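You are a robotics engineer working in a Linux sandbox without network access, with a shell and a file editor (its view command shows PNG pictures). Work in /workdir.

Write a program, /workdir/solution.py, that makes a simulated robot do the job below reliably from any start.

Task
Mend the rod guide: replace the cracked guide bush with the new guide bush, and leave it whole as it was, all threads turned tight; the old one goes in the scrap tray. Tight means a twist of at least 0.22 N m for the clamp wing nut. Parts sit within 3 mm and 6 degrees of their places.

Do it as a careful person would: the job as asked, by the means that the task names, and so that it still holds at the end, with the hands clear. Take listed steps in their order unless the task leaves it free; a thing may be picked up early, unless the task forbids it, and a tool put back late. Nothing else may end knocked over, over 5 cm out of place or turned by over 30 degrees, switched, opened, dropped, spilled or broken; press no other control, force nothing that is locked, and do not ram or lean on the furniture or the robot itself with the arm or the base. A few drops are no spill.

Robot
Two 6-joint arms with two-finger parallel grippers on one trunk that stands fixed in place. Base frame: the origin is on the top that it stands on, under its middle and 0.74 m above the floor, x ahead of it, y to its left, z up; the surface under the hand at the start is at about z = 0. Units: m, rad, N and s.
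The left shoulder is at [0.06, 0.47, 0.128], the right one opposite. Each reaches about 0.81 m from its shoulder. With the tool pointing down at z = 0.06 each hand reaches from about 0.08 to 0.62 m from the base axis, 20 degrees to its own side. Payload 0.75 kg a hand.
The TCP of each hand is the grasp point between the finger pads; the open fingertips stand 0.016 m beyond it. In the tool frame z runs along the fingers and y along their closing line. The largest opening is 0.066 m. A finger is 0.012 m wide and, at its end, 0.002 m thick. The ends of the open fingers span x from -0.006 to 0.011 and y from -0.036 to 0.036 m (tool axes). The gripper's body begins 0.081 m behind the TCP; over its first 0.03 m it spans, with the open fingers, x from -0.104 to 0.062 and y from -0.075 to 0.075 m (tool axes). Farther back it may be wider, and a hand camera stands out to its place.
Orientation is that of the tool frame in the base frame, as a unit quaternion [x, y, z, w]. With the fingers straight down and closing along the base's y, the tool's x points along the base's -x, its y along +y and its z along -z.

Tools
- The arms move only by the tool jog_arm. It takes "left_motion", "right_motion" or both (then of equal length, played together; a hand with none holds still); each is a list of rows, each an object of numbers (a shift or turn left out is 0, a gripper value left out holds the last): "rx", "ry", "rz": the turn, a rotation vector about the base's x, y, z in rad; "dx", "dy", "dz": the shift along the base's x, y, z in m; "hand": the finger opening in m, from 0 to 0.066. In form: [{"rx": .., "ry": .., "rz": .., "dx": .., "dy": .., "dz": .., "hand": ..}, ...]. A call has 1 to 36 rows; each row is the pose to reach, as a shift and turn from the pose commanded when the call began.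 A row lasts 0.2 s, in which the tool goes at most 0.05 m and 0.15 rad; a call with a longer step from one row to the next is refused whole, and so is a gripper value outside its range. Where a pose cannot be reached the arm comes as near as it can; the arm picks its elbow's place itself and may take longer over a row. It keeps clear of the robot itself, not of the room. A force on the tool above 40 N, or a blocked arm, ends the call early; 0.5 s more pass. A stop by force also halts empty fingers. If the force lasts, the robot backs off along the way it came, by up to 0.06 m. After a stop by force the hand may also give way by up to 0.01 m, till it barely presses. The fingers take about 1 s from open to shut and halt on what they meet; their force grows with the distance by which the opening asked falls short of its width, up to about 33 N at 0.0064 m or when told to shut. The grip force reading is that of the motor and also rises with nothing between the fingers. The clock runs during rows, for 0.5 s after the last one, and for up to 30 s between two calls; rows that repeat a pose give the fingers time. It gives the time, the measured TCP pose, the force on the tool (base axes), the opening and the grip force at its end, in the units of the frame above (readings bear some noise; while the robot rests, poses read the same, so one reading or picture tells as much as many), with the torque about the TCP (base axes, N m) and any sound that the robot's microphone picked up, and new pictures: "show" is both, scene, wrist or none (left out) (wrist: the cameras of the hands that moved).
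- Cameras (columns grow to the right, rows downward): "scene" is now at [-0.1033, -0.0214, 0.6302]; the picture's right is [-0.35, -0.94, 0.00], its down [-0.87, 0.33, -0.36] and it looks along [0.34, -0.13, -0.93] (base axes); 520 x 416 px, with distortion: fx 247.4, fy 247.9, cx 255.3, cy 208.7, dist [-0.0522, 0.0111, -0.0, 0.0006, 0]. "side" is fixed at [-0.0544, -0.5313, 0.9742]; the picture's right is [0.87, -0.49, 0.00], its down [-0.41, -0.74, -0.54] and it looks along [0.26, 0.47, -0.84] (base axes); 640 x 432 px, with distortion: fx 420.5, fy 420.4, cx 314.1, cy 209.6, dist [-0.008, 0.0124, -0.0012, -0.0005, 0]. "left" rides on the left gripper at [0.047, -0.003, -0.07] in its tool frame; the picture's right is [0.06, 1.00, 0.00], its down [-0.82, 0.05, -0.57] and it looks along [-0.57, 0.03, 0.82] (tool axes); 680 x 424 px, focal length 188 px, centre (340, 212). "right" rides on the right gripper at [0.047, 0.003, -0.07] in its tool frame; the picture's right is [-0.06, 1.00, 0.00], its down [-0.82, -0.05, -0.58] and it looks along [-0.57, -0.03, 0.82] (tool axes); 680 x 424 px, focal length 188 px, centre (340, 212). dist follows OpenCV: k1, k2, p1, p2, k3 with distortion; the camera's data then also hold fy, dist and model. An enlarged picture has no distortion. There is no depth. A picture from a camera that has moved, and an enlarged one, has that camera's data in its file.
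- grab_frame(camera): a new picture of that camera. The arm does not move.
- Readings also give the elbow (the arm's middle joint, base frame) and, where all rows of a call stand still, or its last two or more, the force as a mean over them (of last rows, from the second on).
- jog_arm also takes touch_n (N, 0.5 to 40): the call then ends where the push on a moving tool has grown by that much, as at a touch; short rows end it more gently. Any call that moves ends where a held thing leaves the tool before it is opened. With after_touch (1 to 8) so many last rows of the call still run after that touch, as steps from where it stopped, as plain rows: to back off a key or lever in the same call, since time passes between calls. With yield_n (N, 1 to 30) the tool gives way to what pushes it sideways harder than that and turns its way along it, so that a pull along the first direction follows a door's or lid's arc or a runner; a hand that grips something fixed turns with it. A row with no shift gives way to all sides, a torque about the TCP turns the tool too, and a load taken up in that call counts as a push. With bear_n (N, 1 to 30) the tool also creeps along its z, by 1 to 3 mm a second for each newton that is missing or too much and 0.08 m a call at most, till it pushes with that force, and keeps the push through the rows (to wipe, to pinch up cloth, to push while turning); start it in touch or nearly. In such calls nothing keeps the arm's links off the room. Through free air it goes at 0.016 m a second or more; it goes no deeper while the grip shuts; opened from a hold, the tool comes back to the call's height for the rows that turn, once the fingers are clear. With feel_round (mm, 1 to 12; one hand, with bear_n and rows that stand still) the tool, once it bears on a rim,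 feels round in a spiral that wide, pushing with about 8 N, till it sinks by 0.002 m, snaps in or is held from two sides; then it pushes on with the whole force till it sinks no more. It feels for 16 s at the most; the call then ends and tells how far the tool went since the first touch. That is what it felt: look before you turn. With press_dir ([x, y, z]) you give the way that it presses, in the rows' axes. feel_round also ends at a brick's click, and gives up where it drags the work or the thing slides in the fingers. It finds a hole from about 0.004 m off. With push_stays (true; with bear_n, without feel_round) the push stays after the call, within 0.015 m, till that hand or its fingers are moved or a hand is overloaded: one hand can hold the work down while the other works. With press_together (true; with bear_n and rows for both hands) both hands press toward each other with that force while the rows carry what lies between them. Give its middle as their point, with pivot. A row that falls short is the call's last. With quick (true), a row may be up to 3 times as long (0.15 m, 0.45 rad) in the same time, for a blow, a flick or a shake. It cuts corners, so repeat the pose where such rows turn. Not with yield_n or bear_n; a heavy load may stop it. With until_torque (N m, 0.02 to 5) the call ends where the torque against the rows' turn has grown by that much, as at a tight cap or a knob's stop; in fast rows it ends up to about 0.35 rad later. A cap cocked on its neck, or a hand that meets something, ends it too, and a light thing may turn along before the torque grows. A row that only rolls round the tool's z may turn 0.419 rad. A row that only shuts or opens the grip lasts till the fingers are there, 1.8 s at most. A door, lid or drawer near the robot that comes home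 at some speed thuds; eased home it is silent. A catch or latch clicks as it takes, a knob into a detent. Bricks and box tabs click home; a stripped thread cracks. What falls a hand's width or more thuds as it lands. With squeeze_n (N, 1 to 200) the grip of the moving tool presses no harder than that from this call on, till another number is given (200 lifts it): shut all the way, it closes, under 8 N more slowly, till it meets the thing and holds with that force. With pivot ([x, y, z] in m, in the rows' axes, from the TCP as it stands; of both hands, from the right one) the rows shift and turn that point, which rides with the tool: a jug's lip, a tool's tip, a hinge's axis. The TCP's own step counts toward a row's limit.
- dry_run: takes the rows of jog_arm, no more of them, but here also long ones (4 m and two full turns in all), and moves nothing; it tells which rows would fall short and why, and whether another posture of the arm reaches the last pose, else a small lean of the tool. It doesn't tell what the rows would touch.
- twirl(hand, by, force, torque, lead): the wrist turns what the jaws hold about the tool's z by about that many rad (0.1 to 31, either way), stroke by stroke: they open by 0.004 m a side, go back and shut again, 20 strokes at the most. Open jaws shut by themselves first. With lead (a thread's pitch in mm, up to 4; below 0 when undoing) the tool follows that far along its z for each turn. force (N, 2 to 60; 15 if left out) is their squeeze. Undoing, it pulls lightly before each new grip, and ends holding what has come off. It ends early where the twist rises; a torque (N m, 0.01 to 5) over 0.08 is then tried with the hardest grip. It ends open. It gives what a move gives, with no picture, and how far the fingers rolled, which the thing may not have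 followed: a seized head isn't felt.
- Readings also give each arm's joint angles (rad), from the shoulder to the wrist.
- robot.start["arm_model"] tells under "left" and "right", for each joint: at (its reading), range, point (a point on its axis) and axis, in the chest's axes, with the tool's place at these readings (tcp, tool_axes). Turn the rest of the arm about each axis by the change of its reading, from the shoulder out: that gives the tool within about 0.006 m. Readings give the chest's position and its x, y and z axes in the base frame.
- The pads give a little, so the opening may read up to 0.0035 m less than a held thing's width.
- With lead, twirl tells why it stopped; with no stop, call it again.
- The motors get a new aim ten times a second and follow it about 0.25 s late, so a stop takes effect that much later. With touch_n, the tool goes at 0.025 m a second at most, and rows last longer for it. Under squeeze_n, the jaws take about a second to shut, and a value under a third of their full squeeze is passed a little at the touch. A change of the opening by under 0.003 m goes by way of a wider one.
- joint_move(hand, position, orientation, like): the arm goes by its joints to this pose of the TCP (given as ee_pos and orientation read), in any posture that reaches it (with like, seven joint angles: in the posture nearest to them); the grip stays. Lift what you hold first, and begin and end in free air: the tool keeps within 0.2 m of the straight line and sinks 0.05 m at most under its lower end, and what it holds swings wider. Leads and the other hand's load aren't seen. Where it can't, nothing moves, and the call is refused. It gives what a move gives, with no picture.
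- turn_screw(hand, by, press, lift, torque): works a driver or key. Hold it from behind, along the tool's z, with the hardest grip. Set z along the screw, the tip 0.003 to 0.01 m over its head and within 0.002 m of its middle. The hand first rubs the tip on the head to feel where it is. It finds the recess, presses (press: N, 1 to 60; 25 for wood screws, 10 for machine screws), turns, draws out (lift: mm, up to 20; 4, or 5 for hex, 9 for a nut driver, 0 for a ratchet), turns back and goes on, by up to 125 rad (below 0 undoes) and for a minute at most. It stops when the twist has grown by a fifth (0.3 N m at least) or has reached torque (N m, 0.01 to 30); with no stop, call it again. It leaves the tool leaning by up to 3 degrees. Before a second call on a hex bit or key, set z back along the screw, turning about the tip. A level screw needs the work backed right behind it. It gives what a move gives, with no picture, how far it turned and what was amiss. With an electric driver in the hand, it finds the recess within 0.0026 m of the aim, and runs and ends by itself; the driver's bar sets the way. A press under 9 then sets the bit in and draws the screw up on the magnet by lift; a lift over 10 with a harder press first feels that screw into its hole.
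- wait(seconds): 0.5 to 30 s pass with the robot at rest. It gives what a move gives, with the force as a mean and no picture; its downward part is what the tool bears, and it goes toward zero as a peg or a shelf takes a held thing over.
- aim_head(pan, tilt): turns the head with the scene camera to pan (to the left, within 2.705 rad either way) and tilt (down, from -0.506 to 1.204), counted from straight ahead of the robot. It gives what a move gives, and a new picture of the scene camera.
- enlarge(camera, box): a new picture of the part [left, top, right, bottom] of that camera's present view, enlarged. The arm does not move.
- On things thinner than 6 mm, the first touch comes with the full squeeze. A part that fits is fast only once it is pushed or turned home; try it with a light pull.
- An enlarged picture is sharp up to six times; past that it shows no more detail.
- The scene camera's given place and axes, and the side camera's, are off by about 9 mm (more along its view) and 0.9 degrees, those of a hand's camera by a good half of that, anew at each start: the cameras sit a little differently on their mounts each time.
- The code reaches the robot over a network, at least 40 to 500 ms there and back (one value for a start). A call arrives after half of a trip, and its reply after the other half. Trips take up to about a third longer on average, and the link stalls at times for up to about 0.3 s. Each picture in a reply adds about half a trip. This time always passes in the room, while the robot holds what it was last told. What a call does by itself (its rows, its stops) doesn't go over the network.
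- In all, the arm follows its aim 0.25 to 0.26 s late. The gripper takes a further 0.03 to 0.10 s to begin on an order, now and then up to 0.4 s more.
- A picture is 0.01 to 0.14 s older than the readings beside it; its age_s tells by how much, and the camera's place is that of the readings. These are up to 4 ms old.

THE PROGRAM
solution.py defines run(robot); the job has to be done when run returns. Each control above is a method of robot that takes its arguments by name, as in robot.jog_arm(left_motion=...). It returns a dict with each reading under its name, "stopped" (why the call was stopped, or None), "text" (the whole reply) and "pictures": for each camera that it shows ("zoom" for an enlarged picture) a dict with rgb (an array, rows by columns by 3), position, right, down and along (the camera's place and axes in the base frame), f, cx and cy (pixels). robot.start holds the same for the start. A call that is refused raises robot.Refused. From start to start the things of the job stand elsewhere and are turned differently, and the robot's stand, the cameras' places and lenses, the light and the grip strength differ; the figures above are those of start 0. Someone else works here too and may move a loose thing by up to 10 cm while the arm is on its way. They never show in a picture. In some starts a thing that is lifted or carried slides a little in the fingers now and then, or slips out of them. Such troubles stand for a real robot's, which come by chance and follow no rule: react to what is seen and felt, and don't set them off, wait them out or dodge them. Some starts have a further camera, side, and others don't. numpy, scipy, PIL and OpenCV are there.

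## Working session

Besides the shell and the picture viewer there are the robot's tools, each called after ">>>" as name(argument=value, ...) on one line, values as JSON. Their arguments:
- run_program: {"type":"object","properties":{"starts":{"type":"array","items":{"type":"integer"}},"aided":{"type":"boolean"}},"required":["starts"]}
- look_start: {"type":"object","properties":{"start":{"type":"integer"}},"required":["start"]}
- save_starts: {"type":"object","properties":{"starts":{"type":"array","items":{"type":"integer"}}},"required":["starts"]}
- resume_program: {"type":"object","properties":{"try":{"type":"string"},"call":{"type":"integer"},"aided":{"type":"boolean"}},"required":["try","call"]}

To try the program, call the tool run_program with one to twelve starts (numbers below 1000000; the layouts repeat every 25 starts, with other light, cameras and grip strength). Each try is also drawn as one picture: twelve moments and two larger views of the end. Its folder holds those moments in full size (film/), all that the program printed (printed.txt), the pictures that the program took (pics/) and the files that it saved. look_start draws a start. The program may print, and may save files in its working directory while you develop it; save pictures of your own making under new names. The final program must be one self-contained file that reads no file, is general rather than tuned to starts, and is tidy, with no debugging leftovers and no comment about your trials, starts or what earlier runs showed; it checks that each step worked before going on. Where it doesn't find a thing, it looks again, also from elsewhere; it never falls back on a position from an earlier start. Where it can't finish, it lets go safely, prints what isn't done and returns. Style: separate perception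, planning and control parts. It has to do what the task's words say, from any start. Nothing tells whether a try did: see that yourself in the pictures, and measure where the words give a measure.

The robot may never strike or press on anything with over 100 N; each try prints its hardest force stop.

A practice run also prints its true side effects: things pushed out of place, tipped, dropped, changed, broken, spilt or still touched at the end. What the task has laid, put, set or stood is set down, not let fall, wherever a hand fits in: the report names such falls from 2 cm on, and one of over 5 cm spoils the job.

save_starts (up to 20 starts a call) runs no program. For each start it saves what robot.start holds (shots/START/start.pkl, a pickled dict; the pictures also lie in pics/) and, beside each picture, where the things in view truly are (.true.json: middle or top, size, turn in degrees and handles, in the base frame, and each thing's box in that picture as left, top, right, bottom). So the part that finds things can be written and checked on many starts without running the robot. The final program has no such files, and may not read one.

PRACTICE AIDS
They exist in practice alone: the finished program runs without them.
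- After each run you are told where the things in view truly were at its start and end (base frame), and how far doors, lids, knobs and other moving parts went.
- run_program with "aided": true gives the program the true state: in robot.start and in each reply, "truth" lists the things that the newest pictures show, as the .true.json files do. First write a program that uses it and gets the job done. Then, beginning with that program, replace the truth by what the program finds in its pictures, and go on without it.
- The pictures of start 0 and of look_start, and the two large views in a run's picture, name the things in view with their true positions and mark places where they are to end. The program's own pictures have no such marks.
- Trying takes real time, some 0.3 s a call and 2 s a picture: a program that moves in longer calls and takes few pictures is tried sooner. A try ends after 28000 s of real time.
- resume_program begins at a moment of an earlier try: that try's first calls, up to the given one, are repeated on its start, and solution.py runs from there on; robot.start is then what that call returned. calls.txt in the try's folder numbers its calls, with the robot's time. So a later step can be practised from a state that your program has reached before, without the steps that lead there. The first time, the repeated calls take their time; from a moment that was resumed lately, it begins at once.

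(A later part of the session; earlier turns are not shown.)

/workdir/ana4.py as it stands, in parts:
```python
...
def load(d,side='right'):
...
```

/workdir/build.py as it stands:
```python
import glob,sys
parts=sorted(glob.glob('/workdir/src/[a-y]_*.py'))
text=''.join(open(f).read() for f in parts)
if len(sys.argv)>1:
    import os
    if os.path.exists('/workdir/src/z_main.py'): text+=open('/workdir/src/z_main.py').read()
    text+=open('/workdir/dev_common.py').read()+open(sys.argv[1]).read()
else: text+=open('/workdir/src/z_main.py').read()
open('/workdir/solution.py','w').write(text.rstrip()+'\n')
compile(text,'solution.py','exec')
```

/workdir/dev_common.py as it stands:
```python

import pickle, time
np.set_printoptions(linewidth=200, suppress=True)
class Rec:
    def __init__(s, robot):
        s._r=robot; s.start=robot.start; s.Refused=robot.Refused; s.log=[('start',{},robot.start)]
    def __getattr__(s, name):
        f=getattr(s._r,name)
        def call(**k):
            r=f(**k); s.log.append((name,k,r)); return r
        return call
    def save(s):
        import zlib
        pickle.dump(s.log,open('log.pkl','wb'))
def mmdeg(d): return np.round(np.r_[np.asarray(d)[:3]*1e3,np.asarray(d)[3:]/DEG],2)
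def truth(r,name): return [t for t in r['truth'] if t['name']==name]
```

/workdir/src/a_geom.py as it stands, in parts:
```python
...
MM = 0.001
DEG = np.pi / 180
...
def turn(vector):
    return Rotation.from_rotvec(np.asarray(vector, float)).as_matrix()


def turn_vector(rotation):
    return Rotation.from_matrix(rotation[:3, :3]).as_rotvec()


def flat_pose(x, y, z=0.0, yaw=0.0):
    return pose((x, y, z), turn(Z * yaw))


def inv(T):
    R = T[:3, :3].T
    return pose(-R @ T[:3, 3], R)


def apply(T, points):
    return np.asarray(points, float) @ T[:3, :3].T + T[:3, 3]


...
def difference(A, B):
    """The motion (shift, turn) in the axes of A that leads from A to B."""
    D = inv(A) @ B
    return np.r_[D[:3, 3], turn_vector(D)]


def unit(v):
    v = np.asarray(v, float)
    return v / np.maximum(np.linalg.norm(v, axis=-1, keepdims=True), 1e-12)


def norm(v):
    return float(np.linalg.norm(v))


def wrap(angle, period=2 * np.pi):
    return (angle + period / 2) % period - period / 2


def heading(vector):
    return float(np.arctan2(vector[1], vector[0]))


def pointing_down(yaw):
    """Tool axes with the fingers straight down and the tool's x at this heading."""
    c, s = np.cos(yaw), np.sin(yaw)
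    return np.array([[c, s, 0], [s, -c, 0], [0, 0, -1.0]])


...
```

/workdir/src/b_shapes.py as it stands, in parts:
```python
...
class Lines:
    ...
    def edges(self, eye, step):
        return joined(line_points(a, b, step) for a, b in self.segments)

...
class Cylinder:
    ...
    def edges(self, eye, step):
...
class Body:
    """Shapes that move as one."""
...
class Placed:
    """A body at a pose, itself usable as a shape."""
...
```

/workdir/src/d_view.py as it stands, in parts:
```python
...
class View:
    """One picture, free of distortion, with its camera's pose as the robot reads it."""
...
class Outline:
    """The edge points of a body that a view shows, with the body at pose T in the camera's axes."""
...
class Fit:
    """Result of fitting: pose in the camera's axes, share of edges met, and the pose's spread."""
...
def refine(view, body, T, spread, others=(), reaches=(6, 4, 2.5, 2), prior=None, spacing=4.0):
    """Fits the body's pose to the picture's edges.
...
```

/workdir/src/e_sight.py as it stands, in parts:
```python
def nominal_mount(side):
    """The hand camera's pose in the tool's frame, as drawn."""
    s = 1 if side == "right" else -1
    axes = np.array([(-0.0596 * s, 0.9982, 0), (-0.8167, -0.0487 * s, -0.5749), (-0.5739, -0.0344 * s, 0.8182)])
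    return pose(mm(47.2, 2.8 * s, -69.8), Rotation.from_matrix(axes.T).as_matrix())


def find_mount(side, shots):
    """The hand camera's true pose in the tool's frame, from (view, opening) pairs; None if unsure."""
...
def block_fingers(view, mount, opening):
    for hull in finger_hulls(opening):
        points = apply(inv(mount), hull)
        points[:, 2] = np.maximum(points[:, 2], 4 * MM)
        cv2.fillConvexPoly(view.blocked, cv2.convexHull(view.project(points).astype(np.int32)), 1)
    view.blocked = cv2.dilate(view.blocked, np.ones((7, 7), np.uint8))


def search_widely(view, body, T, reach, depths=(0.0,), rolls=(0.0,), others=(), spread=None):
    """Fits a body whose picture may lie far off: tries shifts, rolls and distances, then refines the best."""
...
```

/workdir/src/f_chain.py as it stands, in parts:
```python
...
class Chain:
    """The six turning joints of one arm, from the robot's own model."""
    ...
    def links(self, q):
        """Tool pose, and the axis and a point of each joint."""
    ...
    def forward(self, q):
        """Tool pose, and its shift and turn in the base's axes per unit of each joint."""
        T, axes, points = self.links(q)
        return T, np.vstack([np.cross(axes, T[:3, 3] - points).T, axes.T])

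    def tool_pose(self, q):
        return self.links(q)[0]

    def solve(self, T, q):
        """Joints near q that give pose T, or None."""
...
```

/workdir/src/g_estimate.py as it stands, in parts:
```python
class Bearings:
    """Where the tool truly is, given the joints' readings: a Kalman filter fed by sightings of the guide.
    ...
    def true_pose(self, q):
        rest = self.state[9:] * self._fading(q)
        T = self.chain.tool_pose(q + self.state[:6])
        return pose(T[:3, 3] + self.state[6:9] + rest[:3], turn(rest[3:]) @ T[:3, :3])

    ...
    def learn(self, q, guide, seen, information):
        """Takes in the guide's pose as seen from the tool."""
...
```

```bash
cd /workdir && cat > src/h_arm.py <<'E'


# ----------------------------------------------------------------------------
# Control: the link to the robot, and moving a soft arm exactly
# ----------------------------------------------------------------------------

class Trouble(Exception):
    """A step could not be done."""


class Link:
    """Calls the robot and keeps its latest readings."""

    def __init__(self, robot):
        self.robot, self.readings = robot, dict(robot.start)

    def call(self, name, **arguments):
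        reply = getattr(self.robot, name)(**arguments)
        self.readings.update(reply)
        return reply


class Arm:
    """One arm in terms of its motors' readings.

    Friction makes each joint trail its aim by some play, and weight makes it sag. Both are added to the
    rows, so that the joints come to rest where they are wanted. The robot does not tell its aim; a Kalman
    filter keeps track of it, along with the play and what the sag's formula misses.
    """

    PLAY = np.array([4.8, 11.5, 6.7, 1.5, 0.8, 5.7]) * 1e-3
    BIAS = np.array([0.5, 3.0, 2.0, 0.4, 0.6, 0.5]) * 1e-3
    MOST_ROWS = 36

    def __init__(self, link, side):
        self.link, self.side = link, side
        self.chain = Chain(link.robot.start, side)
        self.play, self.bias = self.PLAY.copy(), np.zeros(6)
        self.covariance = np.diag(np.r_[np.zeros(6), self.BIAS, 0.25 * self.PLAY] ** 2)
        self._lose_aim()

    def reading(self, name):
        return self.link.readings[f"{self.side}_{name}"]

    @property
    def joints(self):
        direct = np.array(self.reading("joint angles"))[self.chain.used]
        tool = pose(self.reading("ee_pos"), Rotation.from_quat(self.reading("orientation")).as_matrix())
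        derived = self.chain.solve(tool, direct)
        return direct if derived is None or np.abs(derived - direct).max() > 0.02 else (direct + derived) / 2

    def sag(self, q):
        points = self.chain.links(q)[2]
        outward = unit((points[4] - self.chain.shoulder) * (1, 1, 0))
        elbow, wrist = (points[[2, 4]] - self.chain.shoulder) @ outward
        return self.bias + (0, -0.0555 * elbow - 0.0325 * wrist, -0.0248 * (wrist - elbow), 0, 0, 0)

    def _aim_jacobian(self):
        """An error of the aim stays fixed in the base's axes for the shift, and in the tool's for the turn."""
        T, J = self.chain.forward(self.aim)
        return np.vstack([J[:3], T[:3, :3].T @ J[3:]])

    def _lose_aim(self):
        q = self.joints
        self.aim, self.wanted = q + self.sag(q), q
        J = self._aim_jacobian()
        self.covariance[:6], self.covariance[:, :6] = 0, 0
        self.covariance[:6, :6] = J @ np.diag((self.PLAY + 4e-3) ** 2) @ J.T

    def _learn(self, senses, travel):
        q, driven = self.joints, senses != 0
        self.covariance[6:12, 6:12] += np.diag(self.BIAS ** 2) * min(travel + 0.02, 1)
        to_joints = np.linalg.pinv(self._aim_jacobian(), 1e-3)
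        H = np.hstack([to_joints, -np.eye(6), -np.diag(senses)])[driven]
        surprise = (q - self.aim + self.sag(q) + senses * self.play)[driven]
        spread = H @ self.covariance @ H.T + np.eye(len(H)) * 1e-3 ** 2
        if not driven.any() or surprise @ np.linalg.solve(spread, surprise) > 100:
            return
        gain = self.covariance @ H.T @ np.linalg.inv(spread)
        change = gain @ surprise
        self.aim = self.aim + to_joints @ change[:6]
        self.bias, self.play = self.bias + change[6:12], self.play + change[12:]
        self.covariance -= gain @ H @ self.covariance

    def follow(self, path, hand=None, hold=1, free=True, **options):
        """Plays joint positions, one a row. A joint that the path leaves where it is keeps its aim.

        free: the hand touches nothing, so the way the joints follow can be learned from.
        """
        for first in range(0, len(path), self.MOST_ROWS - hold):
            reply = self._play(path[first:first + self.MOST_ROWS - hold], hand, hold, free, options)
            if reply["stopped"]:
                break
        return reply

    def _play(self, path, hand, hold, free, options):
        before = self.joints
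        aims, aim, mark = [], self.aim, before
        senses, run = np.zeros(6), np.zeros(6)
        for q in path:
            moving = np.abs(q - mark) > 5e-4
            sense = np.where(moving, np.sign(q - mark), senses)
            run = np.where(sense == senses, run, 0) + np.abs(q - mark) * moving
            senses, mark = sense, np.where(moving, q, mark)
            aim = np.where(senses != 0, q + self.sag(q) + senses * self.play, aim)
            aims.append(aim)
        reply = self.send(aims + aims[-1:] * hold, hand, **options)
        self.wanted = path[-1]
        if free and not reply["stopped"]:
            self._learn(senses * (run > 4e-3), norm((path[-1] - before)[:5]))
        return reply

    def send(self, aims, hand=None, **options):
        """Plays aims for the joints as they are."""
        origin, rows = self.chain.tool_pose(self.aim), []
        for aim, opening in zip(aims, hand if isinstance(hand, list) else [hand] * len(aims)):
            T = self.chain.tool_pose(aim)
            step = np.r_[T[:3, 3] - origin[:3, 3], turn_vector(T[:3, :3] @ origin[:3, :3].T)]
            rows.append(dict(zip(("dx", "dy", "dz", "rx", "ry", "rz"), map(float, step))))
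            if opening is not None:
                rows[-1]["hand"] = float(opening)
        reply = self.link.call("jog_arm", **{f"{self.side}_motion": rows}, **options)
        self.aim = aims[-1]
        if reply["stopped"]:
            self._lose_aim()
        return reply
E
cat > src/i_hand.py <<'E'


def eased(count):
    """Shares of a way, row by row, that start and end gently; no step is longer than 1 / count."""
    steps = np.r_[0.5, np.ones(max(count - 1, 0)), 0.5, 0.2] if count > 1 else np.array([0.75, 0.25])
    return np.cumsum(steps) / steps.sum()


class Hand:
    """One hand in terms of its true pose, as far as the sightings of the guide have told it."""

    ROLL_LIMIT = 2.9

    def __init__(self, link, side):
        self.link, self.side = link, side
        self.arm = Arm(link, side)
        self.chain = self.arm.chain
        self.bearings = Bearings(self.chain)
        self.mount = nominal_mount(side)

    @property
    def pose(self):
        return self.bearings.true_pose(self.arm.joints)

    @property
    def opening(self):
        return float(self.arm.reading("width"))

    def joints_for(self, goal):
        """Readings that give this true pose, with the wrist's roll within half a turn; None if there are none."""
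        out = goal[:3, 3] - self.chain.shoulder
        guess = np.array([heading(out), 0.2, 1.4, 0, 1.5, 0])
        guess[5] = turn_vector(inv(self.chain.tool_pose(guess)) @ goal)[2]
        q = self.bearings.joints_for(goal, guess)
        if q is None:
            return None
        q[5] = wrap(q[5])
        return q if (q > self.chain.low + 0.02).all() and (q < self.chain.high - 0.02).all() else None

    def route(self, start, end, speed, spin=0.11):
        """Joint positions along which the tool goes straight while the wrist rolls evenly."""
        unrolled = np.r_[np.ones(5), 0]
        A, B = self.chain.tool_pose(start * unrolled), self.chain.tool_pose(end * unrolled)
        shift, twist, roll = B[:3, 3] - A[:3, 3], turn_vector(B @ inv(A)), end[5] - start[5]
        count = int(np.ceil(max(norm(shift) / speed, (norm(twist) + abs(roll)) / spin, 1)))
        q, path = start * unrolled, []
        for t in eased(count):
            q = self.chain.solve(pose(A[:3, 3] + t * shift, turn(t * twist) @ A[:3, :3]), q)
            if q is None:
                raise Trouble("a pose is out of reach")
            path.append(q + (1 - unrolled) * (start[5] + t * roll))
        return path

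    def go(self, *goals, speed=0.03, **options):
        """Straight from one true pose to the next."""
        q, path = self.arm.joints, []
        for goal in goals:
            end = self.joints_for(goal)
            if end is None:
                raise Trouble("a pose is out of reach")
            path += self.route(q, end, speed)
            q = end
        return self.arm.follow(path, **options)

    def trim(self, goal, point=Z * FINGER_END, **options):
        """Brings a point of the tool over its place at the goal by the wrist alone, which has little play."""
        q, T = self.arm.joints, self.pose
        J = self.chain.forward(q + self.bearings.state[:6])[1][:, 3:]
        moves = J[:3] + np.cross(J[3:].T, T[:3, :3] @ point).T
        error = np.r_[(apply(goal, point) - apply(T, point))[:2], turn_vector(goal @ inv(T))[2]]
        step = np.linalg.solve(np.vstack([moves[:2], J[5]]), error)
        step[2] *= abs(error[2]) > 0.3 * DEG
        return self.arm.follow([q + np.r_[0, 0, 0, step]], **options)

    def grip(self, opening, **options):
        return self.arm.send([self.arm.aim] * 2, opening, **options)

    def view(self, reply=None, box=None):
        """A picture of the hand's camera, with the fingers masked and the camera's true pose."""
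        if box is not None:
            picture = self.link.call("enlarge", camera=self.side, box=box)["pictures"]["zoom"]
        else:
            picture = (reply or self.link.call("grab_frame", camera=self.side))["pictures"][self.side]
        view = View(picture)
        block_fingers(view, self.mount, self.opening)
        return view

    @property
    def camera(self):
        return self.pose @ self.mount

    def calibrate(self):
        """Finds the camera's true place on the hand from the fingers' edges."""
        shots = []
        for opening in (0.04, 0.015, FULL_OPENING):
            reply = self.arm.send([self.arm.aim] * 3, opening, show="wrist")
            shots.append((View(reply["pictures"][self.side]), self.opening))
        zoom = self.link.call("enlarge", camera=self.side, box=[227, 140, 453, 281])
        shots.append((View(zoom["pictures"]["zoom"]), self.opening))
        mount = find_mount(self.side, shots)
        if mount is not None:
            self.mount = mount
        return mount is not None

    def sight(self, guide, body, view, others=()):
        """Fits the guide in the view and learns from it. Tells whether it was found."""
        q = self.arm.joints
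        T = inv(self.camera) @ guide
        doubt = np.sqrt(np.trace(self.bearings.doubt(q, guide)[:3, :3]))
        fit = Fit(T)
        if doubt < 4 * MM:
            fit = refine(view, body, T, [0.004] * 3 + [0.02] * 3, others, (8, 6, 4, 3, 2))
        if fit.share < 0.65:
            wide = search_widely(view, body, T, 45, (-0.1, -0.05, 0, 0.05, 0.1), np.arange(-6, 7, 2) * DEG, others)
            fit = max(fit, wide, key=lambda f: f.share)
        self.last_fit = fit
        if fit.share < 0.55 or fit.count < 60:
            return False
        self.bearings.learn(q, guide, self.mount @ fit.T, fit.information)
        return True
E
cat >> dev_common.py <<'E'
LOGF=open('log.txt','w')
def say(*a): print(*a,file=LOGF,flush=True)
def show(view,body,T,name,others=(),scale=2):
    im=cv2.resize(view.rgb,None,fx=scale,fy=scale,interpolation=cv2.INTER_CUBIC)
    o=Outline(view,body,T,others,2.5)
    for u in (o.at(T)[0]+0.5)*scale-0.5:
        x,y=np.round(u).astype(int); im[max(y,0):y+1,max(x,0):x+1]=(0,255,0)
    cv2.imwrite(name+'.png',im[...,::-1])
def err(h,goal):
    T=h.pose; return mmdeg(np.r_[apply(T,Z*FINGER_END)-apply(goal,Z*FINGER_END),turn_vector(T@inv(goal))])
def ft(h): return h.arm.reading('contact_force'),h.arm.reading('torque'),h.opening,h.arm.reading('gripper_force')
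E
cat > dev1.py <<'E'
def run(robot):
    robot=Rec(robot); link=Link(robot)
    g=truth(robot.start,'rod guide')[0]; G=flat_pose(*g['centre'][:2],0,g['yaw']*DEG)
    R=Hand(link,'right')
    FIX=Body(BASE,Placed(ROD,pose(Z*ROD_HEIGHT)),Placed(CLAMP,pose(SADDLE)),Placed(BUSH,pose(SADDLE)))
    NUTS=[Placed(NUT,pose(s+Z*CLAMP_TOP)) for s in STUDS]
    def sight(r,name=None,others=NUTS):
        v=R.view(r); P=R.pose; ok=R.sight(G,FIX,v,others); f=R.last_fit
        say('  sight',ok,round(f.share,2),f.count,mmdeg(difference(P,R.pose)))
        if name: show(v,Body(FIX,*others),f.T,name)
        return v
    def nuts(r): return [(np.round(apply(inv(G),t['centre'])*1e3,1),t['yaw']-g['yaw'],t['tilt']) for t in r['truth'] if 'nut' in t['name']]
    try:
        R.go(pose((0.2,-0.25,0.2),pointing_down(heading((-.14,-.22)))))
        say('cal',R.calibrate(),mmdeg(difference(nominal_mount('right'),R.mount)))
        yaw=g['yaw']*DEG
        sight(R.go(pose(apply(G,(-0.02,0,0.15)),pointing_down(yaw)),show='wrist'),'s0')
        c=apply(G,STUDS[1])
        def at(z,yaw): return pose(c+Z*(z+FINGER_END),pointing_down(yaw))
        sight(R.go(at(0.10,yaw),show='wrist')); say(err(R,at(0.10,yaw)))
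        R.go(at(0.08,yaw),hold=2); say(err(R,at(0.08,yaw)))
        sight(R.go(at(0.063,yaw),show='wrist',hold=2)); say(err(R,at(0.063,yaw)))
        sight(R.trim(at(0.063,yaw),show='wrist'),'s1'); say(err(R,at(0.063,yaw)))
        def roll(by,**k):
            n=int(np.ceil(abs(by)/0.4)); a=R.arm.aim
            return R.arm.send([a+np.r_[0,0,0,0,0,by*t] for t in np.r_[np.arange(1,n+1)/n,1]],**k)
        z=0.063
        for s in range(16):
            r=R.grip(0.0,show='wrist' if s==0 else 'none'); say(s,'t',r['time_s'],'grip',ft(R),err(R,at(z,yaw))[:5])
            by=-np.pi if s else -1.57-R.arm.joints[5]
            r=roll(by); say('  turned',r['stopped'],ft(R),err(R,at(z,yaw))[:5],R.arm.joints[5]-R.arm.aim[5])
            P=R.pose
            r=R.go(pose(Z*0.005)@P,free=False,show='wrist'); rise=R.pose[2,3]-P[2,3]; say('  pull',round(rise*1e3,1),ft(R),nuts(r))
            if rise>0.0035:
                r=R.go(pose(Z*0.03)@P,free=False,show='wrist',speed=0.01); say('  off',round((R.pose[2,3]-P[2,3])*1e3,1),ft(R),nuts(r))
                link.call('enlarge',camera='right',box=[227,140,453,281])
                break
            R.go(P,free=False)
            R.grip(0.056); r=roll(np.pi,show='wrist'); say('  back',r['stopped'],err(R,at(z,yaw))[:5],nuts(r))
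            yaw=heading(R.pose[:3,0]); sight(r)
            zn=[t['foot_top_z'][0] for t in r['truth'] if 'nut' in t['name']]; z=max(zn)+0.004
            R.go(at(z,yaw)); R.trim(at(z,yaw)); say('  set',err(R,at(z,yaw)))
    finally:
        say(R.arm.play*1e3,R.arm.bias*1e3); robot.save()
E
python3 build.py dev1.py
```

```text
(no output)
```

>>> run_program(starts=[3], aided=true)

```text
start 3: the program crashed; ended at 21 s after 13 calls; force stops 0; side effects: none; picture: runs/007_start3/film.png
truly, at the start (base frame, m): rod guide middle [0.235, -0.029, 0.038], turned -104.0 degrees; new guide bush middle [0.224, 0.143, 0.027], turned 4.0 degrees; shift rod middle [0.231, -0.045, 0.042], turned -104.0 degrees; bush clamp middle [0.244, 0.01, 0.051], turned -104.0 degrees; clamp wing nut middle [0.204, 0.02, 0.071], turned -104.0 degrees; clamp wing nut middle [0.285, 0.0, 0.071], turned -104.0 degrees; cracked guide bush middle [0.244, 0.01, 0.042], turned -104.0 degrees; scrap tray top [0.06, -0.289, 0.004], turned -108.0 degrees; folded work t-shirt middle [0.387, -0.594, 0.029], turned -89.0 degrees; folded work t-shirt middle [0.404, -0.589, 0.009], turned -91.0 degrees; rod guide leaflet middle [0.502, -0.104, 0.133], turned -93.0 degrees; first cream parts board middle [0.226, 0.238, 0.013], turned -81.0 degrees; scrap tray middle [0.06, -0.289, 0.015], turned -108.0 degrees
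truly, at the end (base frame, m): rod guide middle [0.235, -0.029, 0.038], turned -104.0 degrees; new guide bush middle [0.224, 0.143, 0.027], turned 4.0 degrees; shift rod middle [0.231, -0.045, 0.042], turned -104.0 degrees; bush clamp middle [0.244, 0.01, 0.051], turned -104.0 degrees; clamp wing nut middle [0.204, 0.02, 0.071], turned -104.0 degrees; clamp wing nut middle [0.285, 0.0, 0.071], turned -104.0 degrees; cracked guide bush middle [0.244, 0.01, 0.042], turned -104.0 degrees; scrap tray top [0.06, -0.289, 0.004], turned -108.0 degrees; rod guide leaflet middle [0.502, -0.104, 0.133], turned -93.0 degrees; first cream parts board middle [0.226, 0.238, 0.013], turned -81.0 degrees; scrap tray middle [0.06, -0.289, 0.015], turned -108.0 degrees
Traceback (most recent call last):
  File "solution.py", line 995, in run
    r=R.go(pose(Z*0.005)@P,free=False,show='wrist'); rise=R.pose[2,3]-P[2,3]; say('  pull',round(rise*1e3,1),ft(R),nuts(r))
  File "solution.py", line 878, in go
    return self.arm.follow(path, **options)
           ~~~~~~~~~~~~~~~^^^^^^^^^^^^^^^^^
  File "solution.py", line 780, in follow
    reply = self._play(path[first:first + self.MOST_ROWS - hold], hand, hold, free, options)
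  File "solution.py", line 796, in _play
    reply = self.send(aims + aims[-1:] * hold, hand, **options)
  File "solution.py", line 811, in send
    reply = self.link.call("jog_arm", **{f"{self.side}_motion": rows}, **options)
  File "solution.py", line 707, in call
    reply = getattr(self.robot, name)(**arguments)
  File "solution.py", line 945, in call
    r=f(**k); s.log.append((name,k,r)); return r
Refused: row 1 steps farther than a row can; nothing moved
```

```bash
cd /workdir && ls runs/007_start3 && cat runs/007_start3/log.txt; tail -4 runs/007_start3/calls.txt | cut -c1-600
```

```text
calls.txt
film
film.png
log.pkl
log.txt
pics
printed.txt
s0.png
s1.png
solution.py
cal True [ 3.68 -5.89  2.63 -0.7  -0.49  0.29]
  sight True 0.86 166 [-16.94  10.67   4.5    3.01  -3.44   1.14]
  sight True 0.88 264 [ 0.79  0.02  0.1   0.23 -0.29  0.06]
[-19.07   2.95  15.1    1.76  -1.64  -0.76]
[-19.46   7.45  18.02   2.11  -1.18  -0.43]
  sight True 0.92 292 [ 0.8   0.27  0.04  0.11 -0.1   0.01]
[-19.66   6.95  19.92   2.14  -1.41  -0.69]
  sight True 0.87 257 [-0.08  0.27 -0.37 -0.02 -0.03  0.02]
[-1.53  4.75 20.63  1.61 -6.3  -1.83]
0 t 20.0 grip ([-1.6, -3.7, 1.5], [0.08, 0.04, 0.11], 0.0, 22.7) [-0.86  3.82 18.74  1.27 -6.39]
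  turned None ([-1.3, -3.1, 0.5], [0.08, 0.04, 0.1], 0.0, 22.2) [-0.86  3.75 18.62  1.19 -6.38] 1.417275512062555
[ 4.42899206 11.06821224  6.40847783  1.5         0.78983011  6.56518144] [-0.12369859  8.62855174  0.93431102  0.         -0.00667293 -0.06274431]
9 17.1 s jog_arm
10 18.1 s jog_arm
11 20.0 s jog_arm
12 20.9 s jog_arm
```

```bash
cd /workdir && cat > logview.py <<'E'
import pickle,sys
L=pickle.load(open(sys.argv[1]+'/log.pkl','rb'))
skip=('left_','chest','head','right_elbow','truth','right_orientation','right_torque','right_gripper')
a,b=(int(x) for x in sys.argv[2:4]) if len(sys.argv)>3 else (1,len(L))
for i,(n,k,r) in list(enumerate(L))[a:b]:
    m=k.get('right_motion') or k.get('left_motion')
    print(i,n,{x:y for x,y in k.items() if 'motion' not in x},(len(m),{x:round(y,4) for x,y in m[-1].items()}) if m else '')
    print('    ',' | '.join(l for l in r['text'].split('\n') if not l.startswith(skip))[:700].replace('right_',''))
E
python3 logview.py runs/007_start3
```

```text
1 jog_arm {} (13, {'dx': -0.194, 'dy': 0.2229, 'dz': -0.0075, 'rx': 0.0047, 'ry': -0.0076, 'rz': 1.0046})
     time_s: 3.2 | ee_pos: [0.2, -0.2506, 0.1962] | contact_force: [-2.2, -6.3, -3.5] | width: 0.0662 | joint angles: [1.004, -0.311, 0.0, 2.002, -0.002, 1.463, 0.0] | right joints allow a turn about the tool's z of: [2.967, -2.967]
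2 jog_arm {'show': 'wrist'} (3, {'dx': 0.0, 'dy': 0.0, 'dz': 0.0, 'rx': 0.0, 'ry': 0.0, 'rz': 0.0, 'hand': 0.04})
     time_s: 4.8 | ee_pos: [0.1997, -0.2496, 0.1961] | contact_force: [-2.8, -6.1, -4.1] | mean force: [-2.34, -6.38, -4.06] | width: 0.0399 | joint angles: [1.007, -0.309, 0.0, 2.0, -0.002, 1.463, 0.002] | right joints allow a turn about the tool's z of: [2.967, -2.967]
3 jog_arm {'show': 'wrist'} (3, {'dx': 0.0, 'dy': 0.0, 'dz': 0.0, 'rx': 0.0, 'ry': 0.0, 'rz': 0.0, 'hand': 0.015})
     time_s: 6.5 | ee_pos: [0.2002, -0.2492, 0.1961] | contact_force: [-3.1, -7.0, -4.3] | mean force: [-2.56, -6.27, -4.3] | width: 0.015 | joint angles: [1.007, -0.307, 0.0, 1.998, -0.002, 1.463, 0.002] | right joints allow a turn about the tool's z of: [2.967, -2.967]
4 jog_arm {'show': 'wrist'} (3, {'dx': 0.0, 'dy': 0.0, 'dz': 0.0, 'rx': 0.0, 'ry': 0.0, 'rz': 0.0, 'hand': 0.066})
     time_s: 8.3 | ee_pos: [0.2004, -0.249, 0.1964] | contact_force: [-3.2, -4.3, -3.4] | mean force: [-2.42, -5.67, -3.87] | width: 0.0659 | joint angles: [1.007, -0.305, 0.0, 1.997, -0.003, 1.463, 0.002] | right joints allow a turn about the tool's z of: [2.967, -2.967]
5 enlarge {'camera': 'right', 'box': [227, 140, 453, 281]} 
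     3.01 times; it has an f, cx and cy of its own
6 jog_arm {'show': 'wrist'} (12, {'dx': 0.0371, 'dy': 0.2404, 'dz': -0.0372, 'rx': 0.027, 'ry': -0.0121, 'rz': 0.3344})
     time_s: 11.6 | ee_pos: [0.2386, -0.0101, 0.1553] | contact_force: [-6.2, -12.7, -4.3] | width: 0.0659 | joint angles: [1.199, 0.48, 0.0, 1.129, 0.002, 1.52, -0.126] | right joints allow a turn about the tool's z of: [3.142, -2.793]
7 jog_arm {'show': 'wrist'} (6, {'dx': 0.0542, 'dy': -0.0091, 'dz': -0.0316, 'rx': -0.0418, 'ry': 0.0779, 'rz': 0.0163})
     time_s: 13.4 | ee_pos: [0.2715, -0.0155, 0.1365] | contact_force: [-6.0, -12.5, -2.7] | width: 0.0659 | joint angles: [1.122, 0.552, 0.0, 1.073, 0.035, 1.548, -0.216] | right hand out of reach, approached as far as the arm can: row 3 (row 3: the arm would meet the other arm; short by 0.01 m and 0.017 rad) | right joints allow a turn about the tool's z of: [3.142, -2.793]
8 jog_arm {} (6, {'dx': 0.0006, 'dy': 0.0015, 'dz': -0.0195, 'rx': -0.0021, 'ry': 0.0044, 'rz': -0.0013})
     time_s: 15.3 | ee_pos: [0.2712, -0.0109, 0.1197] | contact_force: [-2.8, -3.3, 2.1] | mean force: [-2.2, -2.43, 1.79] | width: 0.0659 | joint angles: [1.121, 0.571, 0.0, 1.098, 0.047, 1.501, -0.223] | right joints allow a turn about the tool's z of: [3.142, -2.793]
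9 jog_arm {'show': 'wrist'} (6, {'dx': 0.0002, 'dy': 0.0003, 'dz': -0.0169, 'rx': -0.0001, 'ry': -0.0003, 'rz': -0.0025})
     time_s: 17.1 | ee_pos: [0.2714, -0.0109, 0.1042] | contact_force: [-1.6, -2.8, 2.5] | mean force: [-1.5, -2.87, 1.88] | width: 0.0659 | joint angles: [1.122, 0.579, 0.0, 1.133, 0.044, 1.457, -0.218] | right joints allow a turn about the tool's z of: [3.142, -2.793]
10 jog_arm {'show': 'wrist'} (2, {'dx': 0.0212, 'dy': -0.0052, 'dz': -0.0001, 'rx': -0.0268, 'ry': -0.1078, 'rz': -0.0544})
     time_s: 18.1 | ee_pos: [0.2887, -0.0134, 0.1038] | contact_force: [0.2, 1.3, 3.8] | width: 0.0659 | joint angles: [1.122, 0.581, 0.0, 1.134, -0.04, 1.431, -0.182] | right hand out of reach, approached as far as the arm can: row 1 (row 1: the arm would meet the other arm; short by 0.004 m and 0.017 rad) | right joints allow a turn about the tool's z of: [0.0, -2.793]
11 jog_arm {'show': 'wrist'} (2, {'dx': 0.0, 'dy': 0.0, 'dz': 0.0, 'rx': 0.0, 'ry': 0.0, 'rz': 0.0, 'hand': 0.0})
     time_s: 20.0 | ee_pos: [0.2893, -0.0142, 0.1021] | contact_force: [-1.6, -3.7, 1.5] | mean force: [-1.43, -2.74, 1.56] | width: 0.0 | joint angles: [1.122, 0.585, 0.0, 1.134, -0.045, 1.433, -0.182] | right joints allow a turn about the tool's z of: [0.0, -2.793]
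12 jog_arm {} (5, {'dx': -0.0002, 'dy': -0.0001, 'dz': -0.0, 'rx': -0.0541, 'ry': 0.0612, 'rz': 1.3869})
     time_s: 20.9 | ee_pos: [0.2893, -0.0143, 0.1019] | contact_force: [-1.3, -3.1, 0.5] | width: 0.0 | joint angles: [1.122, 0.585, 0.0, 1.134, -0.045, 1.433, -0.182] | right hand out of reach, approached as far as the arm can: row 1 (row 1: the arm would meet the other arm; short by 0.0 m and 0.349 rad) | right joints allow a turn about the tool's z of: [0.0, -2.793]
```

```bash
cd /workdir && python3 - <<'E'
p='/workdir/src/h_arm.py'; s=open(p).read()
s=s.replace("surprise = (q - self.aim + self.sag(q) + senses * self.play)[driven]","surprise = (q - self.aim + self.sag(q))[driven]")
a=s.index("    def follow("); b=s.index("    def send(")
s=s[:a]+'''    def follow(self, path, hand=None, hold=2, free=True, show="none", **options):
        """Plays joint positions, one a row. A joint that the path leaves where it is keeps its aim.

        The play is taken out again at the end, or the joints would creep on.
        free: the hand touches nothing, so the way the joints follow can be learned from.
        """
        before = self.joints
        aims, aim, mark = [], self.aim, before
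        senses, run = np.zeros(6), np.zeros(6)
        for q in path:
            moving = np.abs(q - mark) > 5e-4
            sense = np.where(moving, np.sign(q - mark), senses)
            run = np.where(sense == senses, run, 0) + np.abs(q - mark) * moving
            senses, mark = sense, np.where(moving, q, mark)
            aim = np.where(senses != 0, q + self.sag(q) + senses * self.play, aim)
            aims.append(aim)
        aims += [aim] * hold + [aim - senses * self.play]
        for first in range(0, len(aims), self.MOST_ROWS):
            last = first + self.MOST_ROWS >= len(aims)
            reply = self.send(aims[first:first + self.MOST_ROWS], hand, show=show if last else "none", **options)
            if reply["stopped"]:
                return reply
        if free:
            self._learn(senses * (run > 4e-3), norm((path[-1] - before)[:5]))
        return reply

'''+s[b:]
s=s.replace("self.aim, self.wanted = q + self.sag(q), q","self.aim = q + self.sag(q)")
s=s.replace('''        self.aim = aims[-1]
        if reply["stopped"]:
            self._lose_aim()
''','''        self.aim = aims[-1]
        short = "out of reach" in reply["text"]
        if short or reply["stopped"]:
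            self._lose_aim()
        if short:
            raise Trouble(f"the {self.side} arm fell short of a pose")
''')
open(p,'w').write(s)
p='/workdir/dev1.py'; s=open(p).read()
s=s.replace("        R.go(pose((0.2,-0.25","        L=Hand(link,'left'); L.go(pose((0.2,0.33,0.22),pointing_down(heading((-.14,.14)))))\n        R.go(pose((0.2,-0.25").replace(",hold=2","")
open(p,'w').write(s)
E
python3 build.py dev1.py
```

```text
(no output)
```

>>> run_program(starts=[3], aided=true)

```text
start 3: the program ran to its end; ended at 216 s after 120 calls; force stops 0; side effects: guide nut1 is still touched; picture: runs/008_start3/film.png
truly, at the start (base frame, m): rod guide middle [0.235, -0.029, 0.038], turned -104.0 degrees; new guide bush middle [0.224, 0.143, 0.027], turned 4.0 degrees; shift rod middle [0.231, -0.045, 0.042], turned -104.0 degrees; bush clamp middle [0.244, 0.01, 0.051], turned -104.0 degrees; clamp wing nut middle [0.204, 0.02, 0.071], turned -104.0 degrees; clamp wing nut middle [0.285, 0.0, 0.071], turned -104.0 degrees; cracked guide bush middle [0.244, 0.01, 0.042], turned -104.0 degrees; scrap tray top [0.06, -0.289, 0.004], turned -108.0 degrees; folded work t-shirt middle [0.387, -0.594, 0.029], turned -89.0 degrees; folded work t-shirt middle [0.404, -0.589, 0.009], turned -91.0 degrees; rod guide leaflet middle [0.502, -0.104, 0.133], turned -93.0 degrees; first cream parts board middle [0.226, 0.238, 0.013], turned -81.0 degrees; scrap tray middle [0.06, -0.289, 0.015], turned -108.0 degrees
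truly, at the end (base frame, m): rod guide middle [0.237, -0.032, 0.038], turned -106.0 degrees; new guide bush middle [0.224, 0.143, 0.027], turned 4.0 degrees; shift rod middle [0.233, -0.048, 0.042], turned -106.0 degrees; bush clamp middle [0.248, 0.006, 0.051], turned -106.0 degrees; clamp wing nut middle [0.208, 0.018, 0.071], turned -106.0 degrees; clamp wing nut middle [0.287, -0.005, 0.106], turned 134.0 degrees; cracked guide bush middle [0.248, 0.006, 0.042], turned -106.0 degrees; scrap tray top [0.06, -0.289, 0.004], turned -108.0 degrees; rod guide leaflet middle [0.502, -0.104, 0.133], turned -93.0 degrees; first cream parts board middle [0.226, 0.238, 0.013], turned -81.0 degrees; blue work t-shirt middle [0.404, 0.557, 0.048], its own corners (two of the hem, then the upper outer ends) [[0.42, 0.581, 0.071], [0.314, 0.531, 0.005], [0.39, 0.574, 0.005], [0.468, 0.439, 0.005]], the middle of its top edge [0.419, 0.511, 0.01], 13% lying open; wash basket middle [0.398, 0.55, 0.02], turned -90.0 degrees; scrap tray middle [0.06, -0.289, 0.015], turned -108.0 degrees
```

```bash
cd /workdir && cat runs/008_start3/log.txt | sed 's/array//g' | cut -c1-230
```

```text
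cal True [ 3.65 -5.93  2.62 -0.72 -0.47  0.3 ]
  sight True 0.87 167 [-17.43  10.89   4.6    3.03  -3.41   1.17]
  sight True 0.87 263 [ 2.07  0.19  0.02  0.29 -0.25  0.03]
[-2.49 -1.24  3.88  0.58 -0.2   0.08]
[ 0.11 -0.27  0.5   0.2  -0.1   0.15]
  sight True 0.85 277 [-0.17 -0.34 -0.64  0.07 -0.15  0.02]
[ 0.7   1.62 -0.92  0.34 -0.11  0.14]
  sight True 0.88 288 [ 0.09 -0.08 -0.08  0.06 -0.05  0.01]
[ 0.1  -0.26 -0.81 -0.13 -0.01  0.13]
0 t 25.8 grip ([1.1, 1.5, 0.5], [-0.05, 0.1, 0.02], 0.0169, 32.8) [ 0.31 -0.3  -0.28 -0.11 -0.09]
  turned None ([-4.8, -10.2, 0.2], [0.22, -0.22, -0.14], 0.0169, 33.2) [ 0.37 -0.09 -0.08  0.22  0.23] 0.004688468912655619
  pull -0.2 ([-3.2, -6.5, -4.4], [0.03, -0.18, -0.17], 0.0169, 32.9) [(([-40. , -41.9,  71. ]), 0.0, 0), (([-40.2,  41.5,  71. ]), 74.0, 0)]
  back None [ 1.26 -2.13  0.72 -0.52 -0.99] [(([-40. , -41.9,  71. ]), 0.0, 0), (([-40.2,  41.5,  71. ]), 74.0, 0)]
  sight True 0.86 384 [ 0.1   0.39  0.28 -0.15 -0.05  0.07]
  set [ 0.74  0.4   0.58 -0.32 -0.08 -0.21]
1 t 39.1 grip ([-2.6, -5.6, 0.1], [0.24, -0.03, 0.06], 0.0169, 33.1) [-0.12  0.2   0.45 -0.39  0.1 ]
  turned None ([3.0, 5.5, 1.5], [-0.04, -0.19, -0.14], 0.0169, 33.8) [ 0.76 -0.25  1.04  0.02  0.56] 0.00731328763632888
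  pull -0.2 ([-2.2, -4.4, -6.1], [0.07, 0.1, -0.09], 0.0169, 33.4) [(([-40. , -41.9,  71. ]), 0.0, 0), (([-40.2,  41.5,  72. ]), 253.0, 0)]
  back None [ 1.92  2.43  3.66  0.09 -0.31] [(([-40. , -41.9,  71. ]), 0.0, 0), (([-40.2,  41.5,  72. ]), 253.0, 0)]
  sight True 0.86 379 [-0.01 -0.1  -0.   -0.02 -0.05  0.01]
  set [-0.79 -0.61 -2.26 -0.43  0.31  0.01]
2 t 53.3 grip ([1.2, 3.5, 0.0], [-0.13, -0.02, -0.04], 0.0169, 32.6) [-0.32  0.47 -2.27 -0.15  0.15]
  turned None ([-0.8, -2.2, 0.1], [0.15, -0.23, -0.11], 0.0169, 33.0) [ 1.09 -0.45 -1.35  0.17  0.36] 0.010317054011471427
  pull 0.0 ([-1.6, -3.1, -5.5], [0.03, -0.01, -0.19], 0.0169, 33.3) [(([-40. , -41.9,  71. ]), 0.0, 0), (([-40.2,  41.5,  72. ]), 72.0, 0)]
  back None [ 0.35 -1.04  1.63 -0.54  0.28] [(([-40. , -41.9,  71. ]), 0.0, 0), (([-40.2,  41.5,  72. ]), 72.0, 0)]
  sight True 0.87 392 [ 0.14  0.07  0.02 -0.03  0.   -0.02]
  set [-0.1  -1.11 -1.66 -0.7  -0.38  0.31]
3 t 67.5 grip ([3.7, 8.0, -0.4], [-0.15, -0.03, -0.08], 0.0166, 33.5) [ 0.34 -0.03 -1.71 -0.4  -0.49]
  turned None ([0.9, 3.8, -0.6], [0.1, -0.14, -0.21], 0.017, 33.1) [ 0.51 -0.33 -0.86 -0.73  0.6 ] 0.008952152061402874
  pull -0.2 ([0.2, 0.8, -6.3], [-0.04, -0.04, -0.08], 0.017, 33.3) [(([-40. , -41.9,  71. ]), 0.0, 0), (([-40.2,  41.5,  73. ]), 251.0, 0)]
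  back None [ 0.15 -1.85 -0.72 -0.73 -0.37] [(([-40. , -41.9,  71. ]), 0.0, 0), (([-40.2,  41.5,  73. ]), 251.0, 0)]
  sight True 0.86 389 [ 0.1   0.13 -0.09 -0.01 -0.02 -0.  ]
  set [-0.26  0.95 -0.77  0.2   0.04 -0.05]
4 t 81.6 grip ([0.3, 0.6, -0.1], [-0.09, 0.0, -0.05], 0.0169, 33.1) [-0.39  0.66 -0.71  0.13  0.01]
  turned None ([-2.7, -3.4, 1.0], [0.05, -0.2, -0.17], 0.0169, 33.3) [ 1.05 -0.68 -0.25 -0.13  0.14] 0.005136142313289849
  pull 0.2 ([0.5, 0.1, -1.3], [-0.07, 0.06, -0.12], 0.0169, 32.7) [(([-39.3, -40.7,  71. ]), 0.0, 0), (([-39.5,  42.7,  74. ]), 70.0, 0)]
  back None [ 3.25  3.02  2.87  0.8  -0.56] [(([-39.3, -40.7,  71. ]), 0.0, 0), (([-39.5,  42.7,  74. ]), 70.0, 0)]
  sight True 0.84 372 [ 0.31  0.19  0.11 -0.02 -0.   -0.09]
  set [ 0.71 -0.66 -0.46 -0.04 -0.12  0.09]
5 t 95.9 grip ([-2.5, -3.5, 1.3], [-0.01, 0.02, 0.02], 0.017, 32.9) [ 0.8  -0.47 -0.41 -0.01 -0.13]
  turned None ([0.2, 1.5, 0.2], [-0.05, -0.09, -0.17], 0.017, 33.1) [ 1.01 -0.93  0.27  0.09 -0.13] 0.004364723241383928
  pull 0.2 ([-0.3, -0.7, -4.4], [-0.13, 0.13, -0.07], 0.017, 33.3) [(([-39.3, -40.7,  71. ]), 0.0, 0), (([-38.8,  43.9,  74. ]), 249.0, 0)]
  back None [ 2.18 -1.72 -0.65 -0.11 -0.02] [(([-39.3, -40.7,  71. ]), 0.0, 0), (([-38.8,  43.9,  74. ]), 249.0, 0)]
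  sight True 0.85 377 [ 0.87  0.3  -0.07 -0.    0.03 -0.14]
  set [-0.59  0.36  0.25  0.09  0.12  0.18]
6 t 110.0 grip ([3.4, 3.2, -0.7], [0.09, 0.0, 0.04], 0.0167, 33.2) [-0.69  0.15  0.24  0.03  0.14]
  turned None ([-3.8, -7.4, -0.5], [0.08, -0.23, -0.16], 0.0167, 33.1) [ 2.47 -2.46  0.47 -0.16  0.52] 0.007056602853256155
  pull 0.2 ([-4.1, -8.4, -5.3], [0.1, -0.23, -0.09], 0.0167, 33.2) [(([-38.6, -39.5,  71. ]), -1.0, 0), (([-37.8,  44.2,  75. ]), 67.0, 0)]
  back None [ 2.78 -1.43  0.7   0.04  0.06] [(([-38.6, -39.5,  71. ]), -1.0, 0), (([-37.8,  44.2,  75. ]), 67.0, 0)]
  sight True 0.85 374 [ 0.68  0.33  0.11  0.   -0.   -0.21]
  set [ 0.21  0.14 -0.69 -0.05 -0.07  0.01]
7 t 124.1 grip ([0.8, 2.5, 0.6], [-0.14, 0.03, 0.0], 0.0169, 33.2) [-0.16 -0.48 -0.68 -0.23  0.05]
  turned None ([-1.2, -4.4, 0.0], [-0.06, -0.15, -0.14], 0.017, 32.9) [ 3.14 -3.23  0.29 -0.13  0.63] 0.011130265554020635
  pull 0.0 ([-6.2, -12.6, -10.1], [0.18, -0.27, -0.16], 0.0169, 33.0) [(([-38.8, -38.5,  71. ]), -1.0, 0), (([-37.1,  45.4,  76. ]), 245.0, 0)]
  back None [ 4.03 -2.04  1.75 -0.17 -0.44] [(([-38.8, -38.5,  71. ]), -1.0, 0), (([-37.1,  45.4,  76. ]), 245.0, 0)]
  sight True 0.84 366 [ 0.56  0.26  0.06 -0.01  0.01 -0.19]
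  set [-0.36 -0.06  0.89 -0.11 -0.03  0.15]
8 t 138.3 grip ([-2.7, -3.3, -0.2], [0.14, -0.02, -0.08], 0.0167, 33.3) [-0.44 -0.29  1.23 -0.19 -0.01]
  turned None ([-1.7, -4.5, -0.8], [0.11, -0.01, -0.18], 0.0167, 33.3) [ 3.27 -3.15  1.83 -0.16  0.52] 0.009830618194202057
  pull -0.0 ([-0.8, -2.6, -5.6], [-0.06, 0.07, -0.1], 0.0169, 33.1) [(([-38.8, -38.5,  71. ]), -1.0, 0), (([-37.1,  45.4,  76. ]), 63.0, 0)]
  back None [ 3.95 -1.46  1.77 -0.12 -0.2 ] [(([-38.8, -38.5,  71. ]), -1.0, 0), (([-37.1,  45.4,  76. ]), 63.0, 0)]
  sight True 0.85 368 [ 0.64  0.3  -0.03 -0.    0.02 -0.19]
  set [ 0.07 -0.17  1.16 -0.28 -0.1  -0.25]
9 t 152.4 grip ([1.8, 3.4, -0.2], [-0.01, 0.07, 0.01], 0.0166, 33.6) [-0.13 -0.57  1.17 -0.33 -0.07]
  turned None ([3.5, 5.4, 1.1], [-0.01, -0.05, -0.18], 0.0166, 33.3) [ 3.01 -3.52  1.43 -0.22  0.72] 0.011134750277825622
  pull -0.0 ([4.6, 7.5, -5.4], [-0.12, 0.13, -0.06], 0.0166, 33.2) [(([-38.8, -38.5,  71. ]), -1.0, 0), (([-37.1,  45.4,  77. ]), 242.0, 0)]
  back None [ 1.19 -2.72  0.8  -0.56  0.08] [(([-38.8, -38.5,  71. ]), -1.0, 0), (([-37.1,  45.4,  77. ]), 242.0, 0)]
  sight True 0.85 373 [ 0.36  0.31 -0.   -0.02 -0.01 -0.16]
  set [ 0.46 -0.56 -1.48 -0.05 -0.02  0.21]
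10 t 167.0 grip ([2.8, 3.6, -0.2], [-0.08, 0.04, 0.08], 0.0165, 33.4) [ 0.3  -0.73 -2.1  -0.   -0.05]
  turned None ([1.8, 2.5, -0.2], [-0.06, -0.11, -0.17], 0.0165, 33.3) [ 2.7  -3.08 -1.43 -0.02  0.23] 0.006935856205166013
  pull 0.2 ([-3.2, -6.2, -9.7], [0.1, -0.23, -0.1], 0.0165, 32.4) [(([-38.8, -38.5,  71. ]), -1.0, 0), (([-37.1,  45.4,  77. ]), 60.0, 0)]
  back None [ 0.26 -2.93 -0.6  -0.44  0.42] [(([-38.8, -38.5,  71. ]), -1.0, 0), (([-37.1,  45.4,  77. ]), 60.0, 0)]
  sight True 0.86 378 [ 0.33  0.09 -0.04  0.01 -0.01 -0.15]
  set [-0.01 -0.04 -1.29  0.06 -0.03  0.24]
11 t 181.1 grip ([0.5, -0.4, -0.6], [0.02, -0.08, -0.04], 0.0167, 33.3) [-0.07 -0.33 -1.19  0.02 -0.  ]
  turned None ([5.0, 7.5, 1.4], [-0.03, 0.03, -0.13], 0.0167, 33.1) [ 2.6  -3.02 -0.81 -0.07  0.12] 0.009179103033196245
  pull 0.3 ([0.2, -0.9, -5.7], [-0.03, 0.21, -0.18], 0.0167, 32.8) [(([-39.1, -37.6,  71. ]), -2.0, 0), (([-36.4,  46.6,  78. ]), 239.0, 0)]
  back None [ 2.02 -2.03 -1.   -0.09 -0.03] [(([-39.1, -37.6,  71. ]), -2.0, 0), (([-36.4,  46.6,  78. ]), 239.0, 0)]
  sight True 0.86 377 [ 0.35  0.32 -0.06 -0.01 -0.01 -0.18]
  set [-0.73  0.34 -0.55  0.1   0.08 -0.09]
12 t 195.3 grip ([3.3, 7.5, -0.3], [-0.13, -0.02, -0.06], 0.0169, 32.9) [-0.78  0.17 -0.51  0.05  0.1 ]
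  turned None ([0.5, -1.0, -0.1], [-0.12, 0.08, -0.1], 0.0169, 33.1) [ 3.96 -4.29 -0.3  -0.2   0.6 ] 0.010690007873861207
  pull 3.5 ([5.3, 6.9, -0.2], [-0.04, 0.09, -0.05], 0.0169, 33.1) [(([-39.1, -37.6,  71. ]), -2.0, 0), (([-36.1,  45.6,  81. ]), 58.0, 1)]
  back None [ 1.1  -2.39 -0.04 -0.29  0.05] [(([-39.1, -37.6,  71. ]), -2.0, 0), (([-36.1,  45.6,  78. ]), 58.0, 0)]
  sight True 0.84 371 [ 0.43  0.23  0.02 -0.01  0.   -0.14]
  set [-0.67  0.15  1.05  0.1   0.22 -0.06]
13 t 209.6 grip ([-1.9, -4.4, -0.6], [0.09, -0.04, 0.01], 0.0167, 32.8) [-0.71 -0.33  1.41 -0.05  0.33]
  turned None ([-0.2, -1.6, -0.6], [0.13, -0.02, -0.14], 0.0167, 33.1) [ 3.22 -4.13  1.25  0.16  0.45] 0.009063406959038955
  pull 5.3 ([6.3, 9.3, 0.5], [-0.02, 0.11, 0.02], 0.0167, 33.1) [(([-39.1, -37.6,  71. ]), -2.0, 0), (([-36.1,  45.6,  84. ]), 238.0, 1)]
  off 27.4 ([1.3, 0.9, -1.9], [0.04, -0.1, 0.06], 0.0167, 33.0) [(([-39.1, -37.6,  71. ]), -2.0, 0), (([-36.8,  44.4, 106. ]), 238.0, 1)]
[ 5.08000916 11.973826    6.54577386  1.79201702  0.13023383  6.61709812] [-1.19252058  5.99185337 -0.42646611  0.50821255  0.72637846  0.62343582]
```

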